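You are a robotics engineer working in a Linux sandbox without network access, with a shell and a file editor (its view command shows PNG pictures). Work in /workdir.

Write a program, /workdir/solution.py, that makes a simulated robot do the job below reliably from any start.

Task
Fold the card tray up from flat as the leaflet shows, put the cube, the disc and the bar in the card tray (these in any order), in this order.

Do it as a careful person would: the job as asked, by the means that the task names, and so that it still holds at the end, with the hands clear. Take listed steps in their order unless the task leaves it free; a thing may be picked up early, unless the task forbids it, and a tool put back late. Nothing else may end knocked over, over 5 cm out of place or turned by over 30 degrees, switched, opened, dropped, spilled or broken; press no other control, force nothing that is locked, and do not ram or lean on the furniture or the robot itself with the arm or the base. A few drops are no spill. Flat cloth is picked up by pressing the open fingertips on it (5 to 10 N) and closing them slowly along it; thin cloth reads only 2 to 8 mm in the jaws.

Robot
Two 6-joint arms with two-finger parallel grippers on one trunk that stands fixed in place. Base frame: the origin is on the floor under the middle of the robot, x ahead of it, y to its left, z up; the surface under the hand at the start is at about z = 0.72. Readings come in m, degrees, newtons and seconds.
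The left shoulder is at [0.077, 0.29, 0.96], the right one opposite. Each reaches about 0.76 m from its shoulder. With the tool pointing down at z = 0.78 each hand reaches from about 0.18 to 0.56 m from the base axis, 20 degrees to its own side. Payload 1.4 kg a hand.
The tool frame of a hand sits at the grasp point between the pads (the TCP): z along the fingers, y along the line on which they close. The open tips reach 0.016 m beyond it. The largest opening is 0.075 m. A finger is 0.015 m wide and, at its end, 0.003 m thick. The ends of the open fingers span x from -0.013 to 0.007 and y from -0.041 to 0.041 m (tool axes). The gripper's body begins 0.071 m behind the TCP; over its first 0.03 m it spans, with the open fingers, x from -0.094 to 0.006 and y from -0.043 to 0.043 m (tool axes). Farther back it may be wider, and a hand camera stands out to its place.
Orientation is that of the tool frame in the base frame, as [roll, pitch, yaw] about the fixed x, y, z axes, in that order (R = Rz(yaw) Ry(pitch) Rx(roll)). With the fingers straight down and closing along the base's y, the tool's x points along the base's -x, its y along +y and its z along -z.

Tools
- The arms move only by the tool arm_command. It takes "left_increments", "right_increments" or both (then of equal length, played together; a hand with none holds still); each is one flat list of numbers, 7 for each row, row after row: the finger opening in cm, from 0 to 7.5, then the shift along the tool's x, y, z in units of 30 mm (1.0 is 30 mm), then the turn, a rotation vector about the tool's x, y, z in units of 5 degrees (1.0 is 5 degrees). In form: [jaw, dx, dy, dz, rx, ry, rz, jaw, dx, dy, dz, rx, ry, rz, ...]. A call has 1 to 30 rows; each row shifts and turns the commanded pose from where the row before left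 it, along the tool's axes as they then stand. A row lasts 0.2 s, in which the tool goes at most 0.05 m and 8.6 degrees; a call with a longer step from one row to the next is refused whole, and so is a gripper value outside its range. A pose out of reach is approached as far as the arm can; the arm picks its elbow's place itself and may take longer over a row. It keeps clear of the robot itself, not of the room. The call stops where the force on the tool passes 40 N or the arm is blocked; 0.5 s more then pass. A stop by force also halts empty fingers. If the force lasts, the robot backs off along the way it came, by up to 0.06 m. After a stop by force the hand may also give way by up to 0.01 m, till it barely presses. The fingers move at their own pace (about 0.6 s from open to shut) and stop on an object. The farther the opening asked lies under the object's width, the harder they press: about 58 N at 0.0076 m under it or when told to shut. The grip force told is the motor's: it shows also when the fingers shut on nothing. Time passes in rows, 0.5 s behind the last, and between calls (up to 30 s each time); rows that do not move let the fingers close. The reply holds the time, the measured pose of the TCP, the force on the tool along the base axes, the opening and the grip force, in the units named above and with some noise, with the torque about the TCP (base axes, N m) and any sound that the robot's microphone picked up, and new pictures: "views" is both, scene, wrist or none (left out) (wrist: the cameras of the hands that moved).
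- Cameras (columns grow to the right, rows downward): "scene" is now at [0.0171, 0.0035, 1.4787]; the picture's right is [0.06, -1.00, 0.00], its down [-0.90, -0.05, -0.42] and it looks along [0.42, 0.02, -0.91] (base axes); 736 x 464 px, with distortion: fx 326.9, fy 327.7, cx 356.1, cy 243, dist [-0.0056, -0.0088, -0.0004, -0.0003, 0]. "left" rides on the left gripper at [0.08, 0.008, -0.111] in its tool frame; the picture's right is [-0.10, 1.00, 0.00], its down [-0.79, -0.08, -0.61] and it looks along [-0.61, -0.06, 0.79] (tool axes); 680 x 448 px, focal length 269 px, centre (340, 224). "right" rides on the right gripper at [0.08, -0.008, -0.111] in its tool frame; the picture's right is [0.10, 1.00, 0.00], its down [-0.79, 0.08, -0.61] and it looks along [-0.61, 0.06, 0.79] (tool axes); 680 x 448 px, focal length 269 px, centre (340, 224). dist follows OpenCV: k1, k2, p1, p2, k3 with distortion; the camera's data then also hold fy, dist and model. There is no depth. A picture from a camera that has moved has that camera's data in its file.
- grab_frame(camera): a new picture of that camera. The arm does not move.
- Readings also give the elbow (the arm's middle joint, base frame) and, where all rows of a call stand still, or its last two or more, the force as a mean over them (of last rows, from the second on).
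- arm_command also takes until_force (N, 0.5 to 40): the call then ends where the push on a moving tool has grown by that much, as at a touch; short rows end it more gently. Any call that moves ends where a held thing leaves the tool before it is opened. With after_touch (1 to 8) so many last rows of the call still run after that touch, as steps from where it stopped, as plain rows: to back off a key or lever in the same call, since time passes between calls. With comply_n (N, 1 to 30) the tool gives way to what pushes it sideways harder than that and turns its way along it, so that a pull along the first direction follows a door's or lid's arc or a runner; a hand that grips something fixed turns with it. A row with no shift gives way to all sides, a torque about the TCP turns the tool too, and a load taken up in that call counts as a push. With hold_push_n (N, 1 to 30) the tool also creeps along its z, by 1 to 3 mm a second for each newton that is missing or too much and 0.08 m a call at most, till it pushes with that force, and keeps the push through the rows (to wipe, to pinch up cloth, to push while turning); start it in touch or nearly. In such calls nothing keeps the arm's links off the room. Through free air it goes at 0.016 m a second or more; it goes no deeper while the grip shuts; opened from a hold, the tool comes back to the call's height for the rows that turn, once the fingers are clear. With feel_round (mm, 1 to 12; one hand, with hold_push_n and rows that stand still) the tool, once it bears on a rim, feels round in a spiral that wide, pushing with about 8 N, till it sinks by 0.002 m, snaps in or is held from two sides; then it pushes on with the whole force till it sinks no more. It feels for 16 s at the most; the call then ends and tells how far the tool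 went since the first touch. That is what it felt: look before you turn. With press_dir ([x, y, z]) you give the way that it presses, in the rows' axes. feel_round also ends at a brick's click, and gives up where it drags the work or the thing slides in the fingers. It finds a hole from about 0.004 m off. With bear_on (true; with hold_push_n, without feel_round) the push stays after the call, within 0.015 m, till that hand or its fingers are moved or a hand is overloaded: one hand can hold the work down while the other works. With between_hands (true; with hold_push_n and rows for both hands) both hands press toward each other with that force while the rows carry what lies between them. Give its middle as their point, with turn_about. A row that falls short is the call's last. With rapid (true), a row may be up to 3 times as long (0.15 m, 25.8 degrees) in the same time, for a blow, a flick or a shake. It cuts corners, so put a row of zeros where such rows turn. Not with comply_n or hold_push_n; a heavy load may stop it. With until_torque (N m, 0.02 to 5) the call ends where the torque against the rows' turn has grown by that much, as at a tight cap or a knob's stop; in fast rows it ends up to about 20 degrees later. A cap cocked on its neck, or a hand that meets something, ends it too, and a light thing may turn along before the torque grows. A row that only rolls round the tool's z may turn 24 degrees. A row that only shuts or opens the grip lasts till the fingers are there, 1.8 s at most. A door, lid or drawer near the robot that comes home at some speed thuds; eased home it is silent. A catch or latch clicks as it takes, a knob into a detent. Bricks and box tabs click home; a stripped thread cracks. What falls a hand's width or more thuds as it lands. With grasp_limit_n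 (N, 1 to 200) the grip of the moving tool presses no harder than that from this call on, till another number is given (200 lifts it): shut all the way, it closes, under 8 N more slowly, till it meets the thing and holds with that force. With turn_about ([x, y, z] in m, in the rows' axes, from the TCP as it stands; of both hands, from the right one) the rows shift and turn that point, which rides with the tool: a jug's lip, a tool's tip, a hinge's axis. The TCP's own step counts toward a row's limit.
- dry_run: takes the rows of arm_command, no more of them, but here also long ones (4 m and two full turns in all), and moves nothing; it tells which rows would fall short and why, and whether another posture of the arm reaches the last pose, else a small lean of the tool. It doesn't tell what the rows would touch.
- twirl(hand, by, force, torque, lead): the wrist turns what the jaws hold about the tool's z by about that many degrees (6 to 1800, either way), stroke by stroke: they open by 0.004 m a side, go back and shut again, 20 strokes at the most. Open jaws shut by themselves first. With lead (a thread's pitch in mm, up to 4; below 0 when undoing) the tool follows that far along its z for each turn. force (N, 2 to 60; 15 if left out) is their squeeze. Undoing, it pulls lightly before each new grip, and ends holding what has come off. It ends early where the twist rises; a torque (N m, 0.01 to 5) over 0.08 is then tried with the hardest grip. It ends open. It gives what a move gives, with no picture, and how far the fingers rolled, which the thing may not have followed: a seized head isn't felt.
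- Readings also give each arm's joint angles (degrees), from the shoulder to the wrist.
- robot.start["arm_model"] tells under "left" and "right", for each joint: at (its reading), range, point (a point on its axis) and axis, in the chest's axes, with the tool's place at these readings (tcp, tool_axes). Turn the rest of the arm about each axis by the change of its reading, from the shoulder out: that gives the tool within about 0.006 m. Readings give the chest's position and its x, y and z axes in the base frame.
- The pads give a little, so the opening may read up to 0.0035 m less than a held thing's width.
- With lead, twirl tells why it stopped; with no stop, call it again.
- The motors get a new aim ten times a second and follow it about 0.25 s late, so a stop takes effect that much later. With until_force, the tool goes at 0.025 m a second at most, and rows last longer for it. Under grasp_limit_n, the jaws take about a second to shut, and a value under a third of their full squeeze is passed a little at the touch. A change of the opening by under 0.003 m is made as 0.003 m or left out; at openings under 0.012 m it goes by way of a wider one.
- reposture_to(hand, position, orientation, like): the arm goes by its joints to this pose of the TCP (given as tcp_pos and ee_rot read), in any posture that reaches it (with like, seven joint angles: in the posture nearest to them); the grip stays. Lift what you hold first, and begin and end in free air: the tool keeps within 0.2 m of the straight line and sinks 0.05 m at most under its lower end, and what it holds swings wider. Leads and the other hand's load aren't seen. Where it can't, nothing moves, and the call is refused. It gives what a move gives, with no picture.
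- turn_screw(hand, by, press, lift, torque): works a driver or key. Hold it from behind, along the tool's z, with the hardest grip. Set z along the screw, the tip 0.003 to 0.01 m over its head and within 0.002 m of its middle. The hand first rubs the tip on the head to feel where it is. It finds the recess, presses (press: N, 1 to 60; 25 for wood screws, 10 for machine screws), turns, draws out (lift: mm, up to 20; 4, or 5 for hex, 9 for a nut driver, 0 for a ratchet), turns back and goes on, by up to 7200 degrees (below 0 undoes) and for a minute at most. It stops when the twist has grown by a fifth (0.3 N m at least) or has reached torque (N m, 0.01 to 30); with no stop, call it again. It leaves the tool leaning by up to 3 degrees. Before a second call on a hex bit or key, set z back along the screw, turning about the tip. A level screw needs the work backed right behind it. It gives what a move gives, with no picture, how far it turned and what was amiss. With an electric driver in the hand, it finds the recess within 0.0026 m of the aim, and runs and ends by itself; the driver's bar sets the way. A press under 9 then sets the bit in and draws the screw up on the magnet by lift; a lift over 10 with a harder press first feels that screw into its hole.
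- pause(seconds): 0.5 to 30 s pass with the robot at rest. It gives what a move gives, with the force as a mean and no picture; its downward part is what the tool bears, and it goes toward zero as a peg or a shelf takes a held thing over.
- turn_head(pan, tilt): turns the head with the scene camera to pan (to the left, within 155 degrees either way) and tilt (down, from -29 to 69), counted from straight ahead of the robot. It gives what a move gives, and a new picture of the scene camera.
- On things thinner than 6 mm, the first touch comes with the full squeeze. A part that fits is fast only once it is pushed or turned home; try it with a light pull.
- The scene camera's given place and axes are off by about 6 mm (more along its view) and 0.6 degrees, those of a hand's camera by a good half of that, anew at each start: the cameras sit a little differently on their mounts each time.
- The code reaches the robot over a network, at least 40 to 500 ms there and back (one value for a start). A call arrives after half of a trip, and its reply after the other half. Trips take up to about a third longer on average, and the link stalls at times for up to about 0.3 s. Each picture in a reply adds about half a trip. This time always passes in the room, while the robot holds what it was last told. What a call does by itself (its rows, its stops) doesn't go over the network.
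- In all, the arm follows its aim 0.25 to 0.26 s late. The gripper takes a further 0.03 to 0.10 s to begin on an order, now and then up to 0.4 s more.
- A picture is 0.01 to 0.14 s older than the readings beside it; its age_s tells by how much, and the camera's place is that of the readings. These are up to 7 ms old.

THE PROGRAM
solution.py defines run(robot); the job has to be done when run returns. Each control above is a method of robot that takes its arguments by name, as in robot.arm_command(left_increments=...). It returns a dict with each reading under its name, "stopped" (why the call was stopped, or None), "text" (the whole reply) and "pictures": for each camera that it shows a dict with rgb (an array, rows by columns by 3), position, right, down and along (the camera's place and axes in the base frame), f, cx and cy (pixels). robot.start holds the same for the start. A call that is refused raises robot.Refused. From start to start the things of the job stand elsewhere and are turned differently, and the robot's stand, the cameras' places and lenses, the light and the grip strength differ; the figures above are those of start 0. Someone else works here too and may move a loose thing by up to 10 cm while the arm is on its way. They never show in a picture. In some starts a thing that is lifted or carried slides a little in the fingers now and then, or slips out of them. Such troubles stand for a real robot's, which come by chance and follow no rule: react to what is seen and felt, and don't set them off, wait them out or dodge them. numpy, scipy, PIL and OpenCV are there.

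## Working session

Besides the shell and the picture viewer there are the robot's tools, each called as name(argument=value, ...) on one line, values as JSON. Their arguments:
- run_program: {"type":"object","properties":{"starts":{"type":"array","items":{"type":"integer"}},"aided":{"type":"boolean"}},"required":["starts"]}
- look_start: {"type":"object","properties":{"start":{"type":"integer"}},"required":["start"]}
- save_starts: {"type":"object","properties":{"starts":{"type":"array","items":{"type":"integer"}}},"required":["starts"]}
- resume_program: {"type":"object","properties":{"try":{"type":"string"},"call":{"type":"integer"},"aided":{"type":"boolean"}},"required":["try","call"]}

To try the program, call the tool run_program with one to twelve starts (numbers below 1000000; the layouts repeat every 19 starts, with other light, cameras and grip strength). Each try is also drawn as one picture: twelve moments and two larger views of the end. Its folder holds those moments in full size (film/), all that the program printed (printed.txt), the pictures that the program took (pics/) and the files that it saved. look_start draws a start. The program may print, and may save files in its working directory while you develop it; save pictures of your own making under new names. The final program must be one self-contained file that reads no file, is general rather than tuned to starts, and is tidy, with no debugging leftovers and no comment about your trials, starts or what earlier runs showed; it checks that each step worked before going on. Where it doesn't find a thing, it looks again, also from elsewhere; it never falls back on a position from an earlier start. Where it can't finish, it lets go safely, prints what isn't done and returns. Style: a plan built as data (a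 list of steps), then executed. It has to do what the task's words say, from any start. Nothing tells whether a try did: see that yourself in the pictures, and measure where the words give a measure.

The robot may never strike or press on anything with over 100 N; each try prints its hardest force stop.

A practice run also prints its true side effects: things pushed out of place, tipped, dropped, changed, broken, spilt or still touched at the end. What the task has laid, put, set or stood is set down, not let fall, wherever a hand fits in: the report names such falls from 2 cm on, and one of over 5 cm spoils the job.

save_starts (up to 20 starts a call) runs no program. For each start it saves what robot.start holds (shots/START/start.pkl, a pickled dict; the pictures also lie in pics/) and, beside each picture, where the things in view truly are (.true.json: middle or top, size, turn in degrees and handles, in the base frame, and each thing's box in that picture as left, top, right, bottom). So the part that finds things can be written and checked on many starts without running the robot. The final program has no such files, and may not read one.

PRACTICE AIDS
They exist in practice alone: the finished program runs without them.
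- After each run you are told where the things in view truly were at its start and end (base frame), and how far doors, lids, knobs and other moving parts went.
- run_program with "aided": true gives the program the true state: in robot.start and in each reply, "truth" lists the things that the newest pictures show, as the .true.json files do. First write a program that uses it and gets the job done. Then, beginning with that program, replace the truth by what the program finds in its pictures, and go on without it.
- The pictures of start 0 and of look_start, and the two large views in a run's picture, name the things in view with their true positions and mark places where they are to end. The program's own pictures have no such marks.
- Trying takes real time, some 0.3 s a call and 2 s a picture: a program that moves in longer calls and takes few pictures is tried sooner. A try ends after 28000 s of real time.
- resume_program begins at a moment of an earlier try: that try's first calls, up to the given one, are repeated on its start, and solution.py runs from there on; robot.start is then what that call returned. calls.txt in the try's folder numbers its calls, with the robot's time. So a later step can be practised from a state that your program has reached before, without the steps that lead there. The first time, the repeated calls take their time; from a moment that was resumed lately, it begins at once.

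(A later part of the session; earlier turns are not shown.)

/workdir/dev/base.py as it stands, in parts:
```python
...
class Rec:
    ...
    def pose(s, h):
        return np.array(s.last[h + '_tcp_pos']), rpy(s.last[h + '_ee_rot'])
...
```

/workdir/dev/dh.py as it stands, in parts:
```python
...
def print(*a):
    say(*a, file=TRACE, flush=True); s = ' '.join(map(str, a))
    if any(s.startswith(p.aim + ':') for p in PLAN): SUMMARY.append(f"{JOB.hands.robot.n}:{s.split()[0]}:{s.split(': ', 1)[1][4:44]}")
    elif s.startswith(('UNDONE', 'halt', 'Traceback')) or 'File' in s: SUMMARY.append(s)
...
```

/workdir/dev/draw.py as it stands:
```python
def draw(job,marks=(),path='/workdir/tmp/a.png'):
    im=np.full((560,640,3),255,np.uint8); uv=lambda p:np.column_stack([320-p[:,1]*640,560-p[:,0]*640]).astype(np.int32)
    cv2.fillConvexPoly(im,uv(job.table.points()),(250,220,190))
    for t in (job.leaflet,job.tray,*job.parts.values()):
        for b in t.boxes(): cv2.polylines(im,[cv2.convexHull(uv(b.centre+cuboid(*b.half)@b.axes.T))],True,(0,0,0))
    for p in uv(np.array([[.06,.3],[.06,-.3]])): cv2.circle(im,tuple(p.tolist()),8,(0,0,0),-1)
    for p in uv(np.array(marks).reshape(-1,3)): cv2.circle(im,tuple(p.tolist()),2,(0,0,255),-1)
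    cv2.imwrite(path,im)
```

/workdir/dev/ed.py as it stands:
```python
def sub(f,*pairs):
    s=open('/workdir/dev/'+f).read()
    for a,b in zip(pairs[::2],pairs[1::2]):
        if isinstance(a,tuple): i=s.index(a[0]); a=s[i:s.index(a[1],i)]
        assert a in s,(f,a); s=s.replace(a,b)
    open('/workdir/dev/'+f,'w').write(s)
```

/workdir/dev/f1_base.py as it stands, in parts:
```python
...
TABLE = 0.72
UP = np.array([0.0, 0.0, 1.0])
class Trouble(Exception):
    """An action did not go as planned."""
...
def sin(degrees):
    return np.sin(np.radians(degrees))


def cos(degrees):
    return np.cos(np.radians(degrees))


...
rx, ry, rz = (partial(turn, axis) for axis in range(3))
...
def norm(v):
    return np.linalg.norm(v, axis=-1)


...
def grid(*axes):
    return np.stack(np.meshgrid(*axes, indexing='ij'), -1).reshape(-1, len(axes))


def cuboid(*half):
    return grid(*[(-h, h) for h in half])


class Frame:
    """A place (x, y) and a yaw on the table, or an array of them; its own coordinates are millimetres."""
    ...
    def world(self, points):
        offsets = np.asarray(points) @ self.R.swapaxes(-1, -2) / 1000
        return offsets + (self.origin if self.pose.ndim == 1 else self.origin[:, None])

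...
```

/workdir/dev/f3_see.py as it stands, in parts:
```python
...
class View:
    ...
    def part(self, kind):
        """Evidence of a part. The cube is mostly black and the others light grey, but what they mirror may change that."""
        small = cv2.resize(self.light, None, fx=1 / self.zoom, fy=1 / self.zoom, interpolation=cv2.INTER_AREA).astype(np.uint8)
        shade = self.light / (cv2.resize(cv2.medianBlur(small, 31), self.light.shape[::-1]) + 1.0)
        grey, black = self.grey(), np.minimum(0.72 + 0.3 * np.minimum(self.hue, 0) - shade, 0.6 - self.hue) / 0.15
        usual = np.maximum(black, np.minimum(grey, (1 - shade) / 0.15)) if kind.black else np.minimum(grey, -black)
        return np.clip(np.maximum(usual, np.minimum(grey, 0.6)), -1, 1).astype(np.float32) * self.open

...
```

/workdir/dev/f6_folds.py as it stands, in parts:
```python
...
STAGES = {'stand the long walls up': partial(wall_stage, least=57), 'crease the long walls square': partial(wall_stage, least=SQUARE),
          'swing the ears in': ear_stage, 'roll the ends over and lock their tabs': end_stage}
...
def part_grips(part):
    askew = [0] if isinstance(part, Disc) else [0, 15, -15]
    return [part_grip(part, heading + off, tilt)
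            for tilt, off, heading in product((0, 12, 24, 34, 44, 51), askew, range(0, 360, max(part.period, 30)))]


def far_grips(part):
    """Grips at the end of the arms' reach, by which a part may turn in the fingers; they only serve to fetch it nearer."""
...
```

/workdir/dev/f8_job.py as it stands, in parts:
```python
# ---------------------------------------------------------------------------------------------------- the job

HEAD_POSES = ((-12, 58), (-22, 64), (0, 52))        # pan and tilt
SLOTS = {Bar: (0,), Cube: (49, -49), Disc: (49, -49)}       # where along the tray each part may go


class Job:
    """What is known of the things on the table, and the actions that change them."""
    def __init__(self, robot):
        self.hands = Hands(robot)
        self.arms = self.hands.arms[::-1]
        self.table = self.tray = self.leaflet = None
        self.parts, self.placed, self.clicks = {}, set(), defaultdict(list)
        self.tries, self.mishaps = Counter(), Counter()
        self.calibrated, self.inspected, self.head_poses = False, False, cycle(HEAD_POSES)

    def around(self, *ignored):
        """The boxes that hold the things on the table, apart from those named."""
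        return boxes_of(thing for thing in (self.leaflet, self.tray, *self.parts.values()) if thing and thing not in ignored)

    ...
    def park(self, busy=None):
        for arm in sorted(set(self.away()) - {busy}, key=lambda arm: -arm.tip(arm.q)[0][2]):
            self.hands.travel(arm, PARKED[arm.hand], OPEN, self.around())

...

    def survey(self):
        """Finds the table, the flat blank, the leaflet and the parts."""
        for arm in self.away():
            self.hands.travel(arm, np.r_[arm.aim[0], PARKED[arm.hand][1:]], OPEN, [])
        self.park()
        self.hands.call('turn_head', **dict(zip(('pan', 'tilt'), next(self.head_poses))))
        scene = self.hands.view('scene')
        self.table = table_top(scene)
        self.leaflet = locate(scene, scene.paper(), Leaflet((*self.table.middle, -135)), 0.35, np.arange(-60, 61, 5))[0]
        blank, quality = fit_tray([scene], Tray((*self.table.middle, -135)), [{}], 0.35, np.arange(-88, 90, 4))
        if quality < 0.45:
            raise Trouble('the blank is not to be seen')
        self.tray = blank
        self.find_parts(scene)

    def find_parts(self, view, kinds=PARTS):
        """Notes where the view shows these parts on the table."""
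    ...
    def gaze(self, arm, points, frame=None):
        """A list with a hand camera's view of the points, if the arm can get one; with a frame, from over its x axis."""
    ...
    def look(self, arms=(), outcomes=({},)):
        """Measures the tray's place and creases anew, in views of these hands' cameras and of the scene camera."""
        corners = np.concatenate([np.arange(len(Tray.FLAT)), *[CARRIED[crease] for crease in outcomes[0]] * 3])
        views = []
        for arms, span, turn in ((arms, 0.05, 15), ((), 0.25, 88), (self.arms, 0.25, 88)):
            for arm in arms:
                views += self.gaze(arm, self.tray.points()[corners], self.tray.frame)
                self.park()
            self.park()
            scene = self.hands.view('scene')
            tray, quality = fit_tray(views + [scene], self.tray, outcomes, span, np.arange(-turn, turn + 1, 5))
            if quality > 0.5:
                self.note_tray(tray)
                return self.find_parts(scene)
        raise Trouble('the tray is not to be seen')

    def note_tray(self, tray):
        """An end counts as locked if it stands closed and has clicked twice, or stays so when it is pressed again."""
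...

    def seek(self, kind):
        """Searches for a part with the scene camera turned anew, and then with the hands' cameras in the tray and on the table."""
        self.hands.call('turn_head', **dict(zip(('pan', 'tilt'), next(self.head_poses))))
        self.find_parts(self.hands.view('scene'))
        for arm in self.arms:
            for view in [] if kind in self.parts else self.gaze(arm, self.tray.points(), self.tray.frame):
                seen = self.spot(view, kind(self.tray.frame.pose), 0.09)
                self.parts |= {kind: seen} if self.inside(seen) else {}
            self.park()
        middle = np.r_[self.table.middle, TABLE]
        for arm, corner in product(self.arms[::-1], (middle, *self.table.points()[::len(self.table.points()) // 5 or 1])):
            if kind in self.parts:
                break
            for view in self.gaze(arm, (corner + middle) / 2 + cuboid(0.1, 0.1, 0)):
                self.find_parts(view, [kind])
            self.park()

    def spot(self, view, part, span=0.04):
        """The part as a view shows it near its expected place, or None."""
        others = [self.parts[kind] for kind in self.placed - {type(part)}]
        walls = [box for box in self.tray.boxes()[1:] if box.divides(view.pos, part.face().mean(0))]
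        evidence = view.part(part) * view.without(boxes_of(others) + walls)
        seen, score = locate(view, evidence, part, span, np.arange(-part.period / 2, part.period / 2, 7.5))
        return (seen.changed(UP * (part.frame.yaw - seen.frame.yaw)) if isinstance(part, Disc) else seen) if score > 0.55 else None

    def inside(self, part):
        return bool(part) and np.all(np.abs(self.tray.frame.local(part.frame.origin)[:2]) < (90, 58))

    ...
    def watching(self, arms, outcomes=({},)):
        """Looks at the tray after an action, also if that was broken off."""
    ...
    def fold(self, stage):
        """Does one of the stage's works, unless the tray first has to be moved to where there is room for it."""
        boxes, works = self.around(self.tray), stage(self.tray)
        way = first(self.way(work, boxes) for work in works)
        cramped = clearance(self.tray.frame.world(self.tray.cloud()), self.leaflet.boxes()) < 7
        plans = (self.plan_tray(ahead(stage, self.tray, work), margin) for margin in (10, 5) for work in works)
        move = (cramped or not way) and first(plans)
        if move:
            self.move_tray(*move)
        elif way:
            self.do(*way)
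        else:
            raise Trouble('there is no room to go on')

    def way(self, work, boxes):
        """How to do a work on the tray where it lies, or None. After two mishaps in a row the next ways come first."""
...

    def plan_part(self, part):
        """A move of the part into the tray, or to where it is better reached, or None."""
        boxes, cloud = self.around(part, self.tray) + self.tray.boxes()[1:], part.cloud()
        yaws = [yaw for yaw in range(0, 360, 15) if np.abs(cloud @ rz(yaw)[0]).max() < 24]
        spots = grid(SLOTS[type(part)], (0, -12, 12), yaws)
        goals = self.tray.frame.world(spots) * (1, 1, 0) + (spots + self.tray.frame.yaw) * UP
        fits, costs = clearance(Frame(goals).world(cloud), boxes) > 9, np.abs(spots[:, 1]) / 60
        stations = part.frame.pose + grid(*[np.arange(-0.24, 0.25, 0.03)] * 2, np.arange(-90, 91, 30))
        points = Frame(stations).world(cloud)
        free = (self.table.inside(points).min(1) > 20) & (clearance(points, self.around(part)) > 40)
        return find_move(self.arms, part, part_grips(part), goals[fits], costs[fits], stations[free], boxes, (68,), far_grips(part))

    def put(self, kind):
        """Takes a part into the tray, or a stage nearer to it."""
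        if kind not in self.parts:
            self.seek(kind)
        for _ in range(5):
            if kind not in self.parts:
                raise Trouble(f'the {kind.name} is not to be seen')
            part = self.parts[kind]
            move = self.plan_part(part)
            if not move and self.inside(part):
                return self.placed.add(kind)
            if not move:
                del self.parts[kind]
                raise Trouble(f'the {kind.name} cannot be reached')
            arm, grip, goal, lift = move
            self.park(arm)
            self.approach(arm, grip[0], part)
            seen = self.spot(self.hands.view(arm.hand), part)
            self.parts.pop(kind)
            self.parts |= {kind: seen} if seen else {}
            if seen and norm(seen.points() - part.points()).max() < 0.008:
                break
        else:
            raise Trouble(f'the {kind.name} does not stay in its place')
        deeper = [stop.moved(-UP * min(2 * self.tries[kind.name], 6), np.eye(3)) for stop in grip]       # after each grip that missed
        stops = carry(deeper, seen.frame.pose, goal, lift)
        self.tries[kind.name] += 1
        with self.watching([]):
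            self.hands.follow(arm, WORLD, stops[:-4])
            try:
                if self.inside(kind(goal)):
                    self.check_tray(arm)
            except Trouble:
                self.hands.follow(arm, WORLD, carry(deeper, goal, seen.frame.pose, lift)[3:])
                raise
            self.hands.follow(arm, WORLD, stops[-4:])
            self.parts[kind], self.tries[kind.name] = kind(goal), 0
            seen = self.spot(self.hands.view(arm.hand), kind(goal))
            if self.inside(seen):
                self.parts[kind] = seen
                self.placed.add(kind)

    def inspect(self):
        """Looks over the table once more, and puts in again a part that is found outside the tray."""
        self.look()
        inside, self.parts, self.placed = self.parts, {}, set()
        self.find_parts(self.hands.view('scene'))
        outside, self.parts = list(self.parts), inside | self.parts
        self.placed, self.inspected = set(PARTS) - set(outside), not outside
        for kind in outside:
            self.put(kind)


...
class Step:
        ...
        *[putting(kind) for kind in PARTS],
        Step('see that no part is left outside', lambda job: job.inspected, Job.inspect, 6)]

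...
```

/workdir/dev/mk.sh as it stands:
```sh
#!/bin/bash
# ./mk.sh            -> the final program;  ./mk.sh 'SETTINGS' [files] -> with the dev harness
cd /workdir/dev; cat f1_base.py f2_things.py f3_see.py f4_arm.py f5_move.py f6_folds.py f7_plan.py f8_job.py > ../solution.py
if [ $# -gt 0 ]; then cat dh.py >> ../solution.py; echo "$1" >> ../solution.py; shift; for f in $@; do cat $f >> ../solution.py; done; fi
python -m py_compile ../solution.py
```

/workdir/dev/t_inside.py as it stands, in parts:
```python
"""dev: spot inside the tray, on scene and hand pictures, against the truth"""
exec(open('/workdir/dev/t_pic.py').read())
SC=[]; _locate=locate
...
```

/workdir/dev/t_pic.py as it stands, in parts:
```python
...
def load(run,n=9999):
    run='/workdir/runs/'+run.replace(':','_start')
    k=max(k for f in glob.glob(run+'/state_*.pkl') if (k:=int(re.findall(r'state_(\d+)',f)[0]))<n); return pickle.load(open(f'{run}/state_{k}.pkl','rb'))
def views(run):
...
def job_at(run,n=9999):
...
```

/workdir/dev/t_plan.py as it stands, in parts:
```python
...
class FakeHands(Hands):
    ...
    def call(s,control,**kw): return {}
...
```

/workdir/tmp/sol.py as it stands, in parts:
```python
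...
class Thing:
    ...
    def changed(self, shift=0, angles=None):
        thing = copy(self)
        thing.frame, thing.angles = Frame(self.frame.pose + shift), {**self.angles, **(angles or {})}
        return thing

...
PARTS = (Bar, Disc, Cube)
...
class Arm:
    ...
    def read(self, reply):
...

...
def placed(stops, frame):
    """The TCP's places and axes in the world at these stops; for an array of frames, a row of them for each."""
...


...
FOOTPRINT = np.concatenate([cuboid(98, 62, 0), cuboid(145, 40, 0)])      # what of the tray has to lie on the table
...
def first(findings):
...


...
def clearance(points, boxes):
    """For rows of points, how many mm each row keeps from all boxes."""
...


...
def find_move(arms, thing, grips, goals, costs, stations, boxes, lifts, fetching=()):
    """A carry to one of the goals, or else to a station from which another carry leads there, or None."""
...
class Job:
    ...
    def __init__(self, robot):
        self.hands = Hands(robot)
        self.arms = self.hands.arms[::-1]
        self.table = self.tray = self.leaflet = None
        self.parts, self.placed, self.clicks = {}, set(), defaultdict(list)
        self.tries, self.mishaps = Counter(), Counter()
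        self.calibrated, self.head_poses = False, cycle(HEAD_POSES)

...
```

```bash
cd /workdir/dev; python - <<'E'
from ed import sub
s=open('f8_job.py').read()
a=s.index('    def plan_part(self, part):'); b=s.index('    def put(self, kind):')
s=s[:a]+'''    def plan_part(self, part, xs, ys):
        """A move of the part to one of these places in the tray, or from the table to where it is better reached, or None."""
        boxes, cloud = self.around(part, self.tray) + self.tray.boxes()[1:], part.cloud()
        spots = grid(xs, ys, [yaw for yaw in range(0, 360, 15) if np.abs(cloud @ rz(yaw)[0]).max() < 24])
        goals = self.tray.frame.world(spots) * (1, 1, 0) + (spots + self.tray.frame.yaw) * UP
        fits, costs = clearance(Frame(goals).world(cloud), boxes) > 9, np.abs(spots[:, 1]) / 60
        stations = part.frame.pose + grid(*[np.arange(-0.24, 0.25, 0.03)] * 2, np.arange(-90, 91, 30))
        points = Frame(stations).world(cloud)
        free = (self.table.inside(points).min(1) > 20) & (clearance(points, self.around(part)) > 40) & (not self.inside(part))
        return find_move(self.arms, part, part_grips(part), goals[fits], costs[fits], stations[free], boxes, (68,), far_grips(part))

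'''+s[b:]
a=s.index('    def inspect(self):'); b=s.index('# ------',a)
s=s[:a].rstrip()+'\n\n\n'+s[b:]
open('f8_job.py','w').write(s)
sub('f8_job.py',
'''SLOTS = {Bar: (0,), Cube: (49, -49), Disc: (49, -49)}       # where along the tray each part may go
''','''SLOTS = {Bar: ((0,), (0, -12, 12)), Cube: ((49, -49), (0, -12, 12)), Disc: ((49, -49), (0, -12, 12))}      # x and y in the tray
ANY_SLOT = range(-56, 57, 8), range(-24, 25, 12)
''',
"self.calibrated, self.inspected, self.head_poses = False, False, cycle(HEAD_POSES)","self.calibrated, self.head_poses = False, cycle(HEAD_POSES)",
'''                self.note_tray(tray)
                return self.find_parts(scene)
''','''                self.note_tray(tray)
                self.check_parts(scene)
                return self.find_parts(scene)
''',
'''    def seek(self, kind):
        """Searches for a part with the scene camera turned anew, and then with the hands' cameras in the tray and on the table."""
        self.hands.call('turn_head', **dict(zip(('pan', 'tilt'), next(self.head_poses))))
        self.find_parts(self.hands.view('scene'))
        for arm in self.arms:
            for view in [] if kind in self.parts else self.gaze(arm, self.tray.points(), self.tray.frame):
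                seen = self.spot(view, kind(self.tray.frame.pose), 0.09)
                self.parts |= {kind: seen} if self.inside(seen) else {}
            self.park()
        middle = np.r_[self.table.middle, TABLE]
        for arm, corner in product(self.arms[::-1], (middle, *self.table.points()[::len(self.table.points()) // 5 or 1])):
            if kind in self.parts:
                break
            for view in self.gaze(arm, (corner + middle) / 2 + cuboid(0.1, 0.1, 0)):
                self.find_parts(view, [kind])
            self.park()
''','''    def check_parts(self, view):
        """A part stays counted as put in only while it is seen in the tray."""
        for kind in PARTS:
            if kind in self.placed:
                self.note_part(kind, self.spot(view, self.parts[kind]))
                self.placed -= set() if self.inside(self.parts.get(kind)) else {kind}

    def note_part(self, kind, seen):
        self.parts.pop(kind, None)
        self.parts |= {kind: seen} if seen else {}

    def seek(self, kind):
        """Searches the table and the tray for a part: with the scene camera turned anew, then with the hands' cameras."""
        def views():
            self.turn_head()
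            self.look()
            yield self.hands.view('scene')
            middle, corners = np.r_[self.table.middle, TABLE], self.table.points()
            for arm, place in product(self.arms, (self.tray.frame.origin, *(corners[::len(corners) // 5 or 1] + middle) / 2)):
                self.park(arm)
                yield from self.gaze(arm, place + cuboid(0.1, 0.1, 0))

        for view in views():
            self.find_parts(view, [kind] * (kind not in self.parts))
            if kind not in self.parts:
                seen = self.spot(view, kind(self.tray.frame.pose), 0.09)
                self.note_part(kind, self.inside(seen) and seen)
            if kind in self.parts:
                return
''',
'''        self.hands.call('turn_head', **dict(zip(('pan', 'tilt'), next(self.head_poses))))
        scene = self.hands.view('scene')
''','''        self.turn_head()
        scene = self.hands.view('scene')
''',
'''    def survey(self):
''','''    def turn_head(self):
        pan, tilt = next(self.head_poses)
        self.hands.call('turn_head', pan=pan, tilt=tilt)

    def survey(self):
''',
'''            move = self.plan_part(part)
''','''            move = self.plan_part(part, *SLOTS[kind]) or not self.inside(part) and self.plan_part(part, *ANY_SLOT)
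''',
'''            seen = self.spot(self.hands.view(arm.hand), part)
            self.parts.pop(kind)
            self.parts |= {kind: seen} if seen else {}
''','''            seen = self.spot(self.hands.view(arm.hand), part)
            self.note_part(kind, seen)
''',
'''            seen = self.spot(self.hands.view(arm.hand), kind(goal))
            if self.inside(seen):
                self.parts[kind] = seen
                self.placed.add(kind)
''','''            self.placed |= {kind} if self.inside(kind(goal)) else set()
''',
'''        Step('see that no part is left outside', lambda job: job.inspected, Job.inspect, 6)]''',
'''        Step('see that all three lie in the tray', lambda job: job.placed == set(PARTS), lambda job: job.put(first(set(PARTS) - job.placed)), 6)]''',
'''        else:
            raise Trouble('there is no room to go on')
''','''        else:
            self.look(self.arms[:1])
            raise Trouble('there is no room to go on')
''')
E
sed -n '/def put(self/,/^# ----/p' f8_job.py; cat t_plan.py
```

```text
    def put(self, kind):
        """Takes a part into the tray, or a stage nearer to it."""
        if kind not in self.parts:
            self.seek(kind)
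        for _ in range(5):
            if kind not in self.parts:
                raise Trouble(f'the {kind.name} is not to be seen')
            part = self.parts[kind]
            move = self.plan_part(part, *SLOTS[kind]) or not self.inside(part) and self.plan_part(part, *ANY_SLOT)
            if not move and self.inside(part):
                return self.placed.add(kind)
            if not move:
                del self.parts[kind]
                raise Trouble(f'the {kind.name} cannot be reached')
            arm, grip, goal, lift = move
            self.park(arm)
            self.approach(arm, grip[0], part)
            seen = self.spot(self.hands.view(arm.hand), part)
            self.note_part(kind, seen)
            if seen and norm(seen.points() - part.points()).max() < 0.008:
                break
        else:
            raise Trouble(f'the {kind.name} does not stay in its place')
        deeper = [stop.moved(-UP * min(2 * self.tries[kind.name], 6), np.eye(3)) for stop in grip]       # after each grip that missed
        stops = carry(deeper, seen.frame.pose, goal, lift)
        self.tries[kind.name] += 1
        with self.watching([]):
            self.hands.follow(arm, WORLD, stops[:-4])
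            try:
                if self.inside(kind(goal)):
                    self.check_tray(arm)
            except Trouble:
                self.hands.follow(arm, WORLD, carry(deeper, goal, seen.frame.pose, lift)[3:])
                raise
            self.hands.follow(arm, WORLD, stops[-4:])
            self.parts[kind], self.tries[kind.name] = kind(goal), 0
            self.placed |= {kind} if self.inside(kind(goal)) else set()


# ---------------------------------------------------------------------------------------------------- the plan
"""dev: runs the plan against an ideal kinematic world, on the saved layouts"""
import sys,pickle,json,time,numpy as np
src=''.join(open(f'/workdir/dev/{f}.py').read() for f in 'f1_base f2_things f3_see f4_arm f5_move f6_folds f7_plan f8_job'.split())
open('/workdir/tmp/sol.py','w').write(src); exec(compile(src,'/workdir/tmp/sol.py','exec'))
np.set_printoptions(precision=3,suppress=True,linewidth=200)
WORLDS=pickle.load(open('/workdir/dev/worlds.pkl','rb'))
exec(open('/workdir/dev/draw.py').read())
class Robot:
    Refused=RuntimeError
    def __init__(s,n): s.start=pickle.load(open(f'/workdir/shots/{n}/start.pkl','rb'))
class FakeHands(Hands):
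    rows=0
    def call(s,control,**kw): return {}
    def view(s,camera): return None
    def settle(s,arm): pass
    def bear(s,*a): return 0.
    def play(s,arm,rows,limit=FIRM,**o):
        p,R=arm.chain.forward(np.vstack([arm.aim,rows[:,:6]]))[:2]
        if norm(np.diff(p,axis=0)).max()>0.05 or norm(rotvec(R[:-1].swapaxes(1,2)@R[1:])).max()>8.6: print('  LONG ROW',norm(np.diff(p,axis=0)).max(),norm(rotvec(R[:-1].swapaxes(1,2)@R[1:])).max())
        arm.aim=arm.q=rows[-1,:6]; arm.jaw=rows[-1,6]; arm.width=arm.jaw or s.expect; arm.push=np.nan; arm.grip=20*(arm.jaw<60); s.rows+=len(rows)
    def follow(s,arm,frame,stops):
        s.expect=next((p.gap for p in stops if p.grip and p.gap),0); s.last=arm.hand,stops; Hands.follow(s,arm,frame,stops)
class FakeJob(Job):
    def __init__(s,n):
        Job.__init__(s,Robot(n)); s.hands.__class__=FakeHands; s.hands.expect=0; s.w=WORLDS[n]; s.story=[]
    def survey(s):
        for arm in s.away(): s.hands.travel(arm,np.r_[arm.aim[0],PARKED[arm.hand][1:]],OPEN,[])
        s.park(); w=s.w
        s.table,s.tray,s.leaflet=Table(w['table']),Tray(w['tray']),Leaflet(w['leaflet']); s.parts={k:k(w[k.name]) for k in PARTS}
    def calibrate(s): s.calibrated=True
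    def check_tray(s,arm): pass
    def spot(s,view,part,span=0): s.parts[type(part)]=part; return part
    def look(s,arms=(),outcomes=({},)):
        for arm in arms:
            if not s.gaze(arm,s.tray.points(),s.tray.frame): s.story.append('NOGAZE')
        s.park(); s.tray=s.tray.changed(0,outcomes[0]); o=outcomes[0]
        if len(o)==3: s.tray=s.tray.marked(('locked',list(o)[0][1]))
        s.tray=s.tray.marked(*[('square',k) for k in SIGNS if s.tray.angles['wall',k]>SQUARE])
        hand=(arms[0].hand if arms else s.hands.last[0])[0]
        if o: c=list(o)[0]; s.story.append(f"{hand}:{c[0][0]}{''.join('+' if k>0 else '-' for k in c[1:])}{o[c]:.0f}")
        elif arms: s.story.append(f"[{hand} {s.tray.frame.pose[0]:.2f},{s.tray.frame.pose[1]:.2f},{wrap(s.tray.frame.yaw):.0f}]")
        else: s.story.append(f"{hand}:part{len(s.placed)}")
PLAN[0].act,PLAN[1].act=FakeJob.survey,FakeJob.calibrate
if __name__=='__main__':
    for n in map(int,sys.argv[1:]) if sys.argv[1:] else range(19):
        if WORLDS[n].get('bad'): continue
        t=time.time(); job=FakeJob(n); undone=carry_out(job,PLAN)
        print(n,np.array(job.w['tray']),' '.join(job.story),'| UNDONE '+undone[0].aim if undone else '| ok',f'{time.time()-t:.0f}s rows {job.hands.rows}',flush=True)
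```

```bash
cd /workdir/dev; python - <<'E'
from ed import sub
sub('f8_job.py','''        self.tries[kind.name] += 1
        with self.watching([]):
''','''        self.tries[kind.name] += 1
        self.note_part(kind, None)
        with self.watching([]):
''')
E
cat > t_robust.py <<'E'
"""dev: displace the tray in saved states and see whether the planner finds a next move"""
exec(open('/workdir/dev/t_pic.py').read())
import time
seed=int(sys.argv[1]); rng=np.random.default_rng(seed); reach=float(sys.argv[3])
F=[f for r in ('079','082') for f in glob.glob(f'/workdir/runs/{r}*/state_*.pkl')]; F.sort()
Job.do=lambda s,work,arm,*a: s.out.append(f'do{arm.hand[0]}')
Job.move_tray=lambda s,arm,grip,goal,lift: s.out.append(f'mv{norm(goal[:2]-s.tray.frame.pose[:2])*100:.0f}')
Job.look=lambda s,*a: None
n=0; bad=[]
while n<int(sys.argv[2]):
    f=F[rng.integers(len(F))]; run=f.split('/')[-2].replace('_start',':'); k=int(re.findall(r'state_(\d+)',f)[0])
    if k<40: continue
    job=job_at(run,k+1); job.out=[]
    stage=next((s for s in STAGES.values() if s(job.tray)),None)
    if stage is None: continue
    for _ in range(30):
        a=rng.uniform(0,360); d=rng.uniform(.3,1)*reach; j=np.array([d*cos(a),d*sin(a),rng.uniform(-20,20)]); t=job.tray.changed(j)
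        if job.table.inside(t.frame.world(FOOTPRINT)).min()>0 and clearance(t.frame.world(t.cloud()),job.around(job.tray))>3: break
    else: continue
    job.tray=t; n+=1; t0=time.time()
    try: job.fold(stage); print(job.out[0],end=' ',flush=True)
    except Trouble as e: print(f'\nNONE {run} {k} {t.frame.pose.round(3).tolist()}',{c:round(a) for c,a in t.angles.items() if a>10},f'{time.time()-t0:.0f}s',flush=True)
E
(timeout 560 python t_robust.py 1 60 0.1 > /tmp/o1 &  timeout 560 python t_robust.py 2 60 0.1 > /tmp/o2; wait); cat /tmp/o1; echo; cat /tmp/o2
```

```text
dol dor dor dor dor dor dor dor mv3 dor dor dor dor dor dol dol dor dor mv11 dor dor mv11 dor dor dor dor dor dor dor dor dol dor dor mv4 dor mv16 mv5 dor dor dor dor dor mv5 mv10 dol dor dor dor dor dor dor dor dor dor mv6 dor dor dor dor mv9 
mv5 dor dor mv6 dor dor dor mv6 mv3 dor mv7 mv7 mv16 dol dol dor mv5 dor dor dor mv12 dor dol dor dor dol dor dor dor dor mv4 dor dor dor dor dor dol dor dor dor dor dol dor dor dol dor dol dol dor dor dor dor dor dor dor dor dor dol mv15 mv10 
```

```bash
cd /workdir/dev; python - <<'E'
exec(open('t_pic.py').read())
job=job_at('083:47',274)
t=job.tray; print(t.frame.pose,job.table.inside(t.frame.world(FOOTPRINT)).min(),clearance(t.frame.world(t.cloud()),job.around(job.tray)),clearance(t.frame.world(t.cloud()),job.leaflet.boxes()))
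E
./mk.sh 'FIRST=0'; grep -n "inspected" dh.py
```

```text
[  0.5  -0.3 -82.4] 92.9552904677956 -28.43314525920438 -28.43314525920438
```

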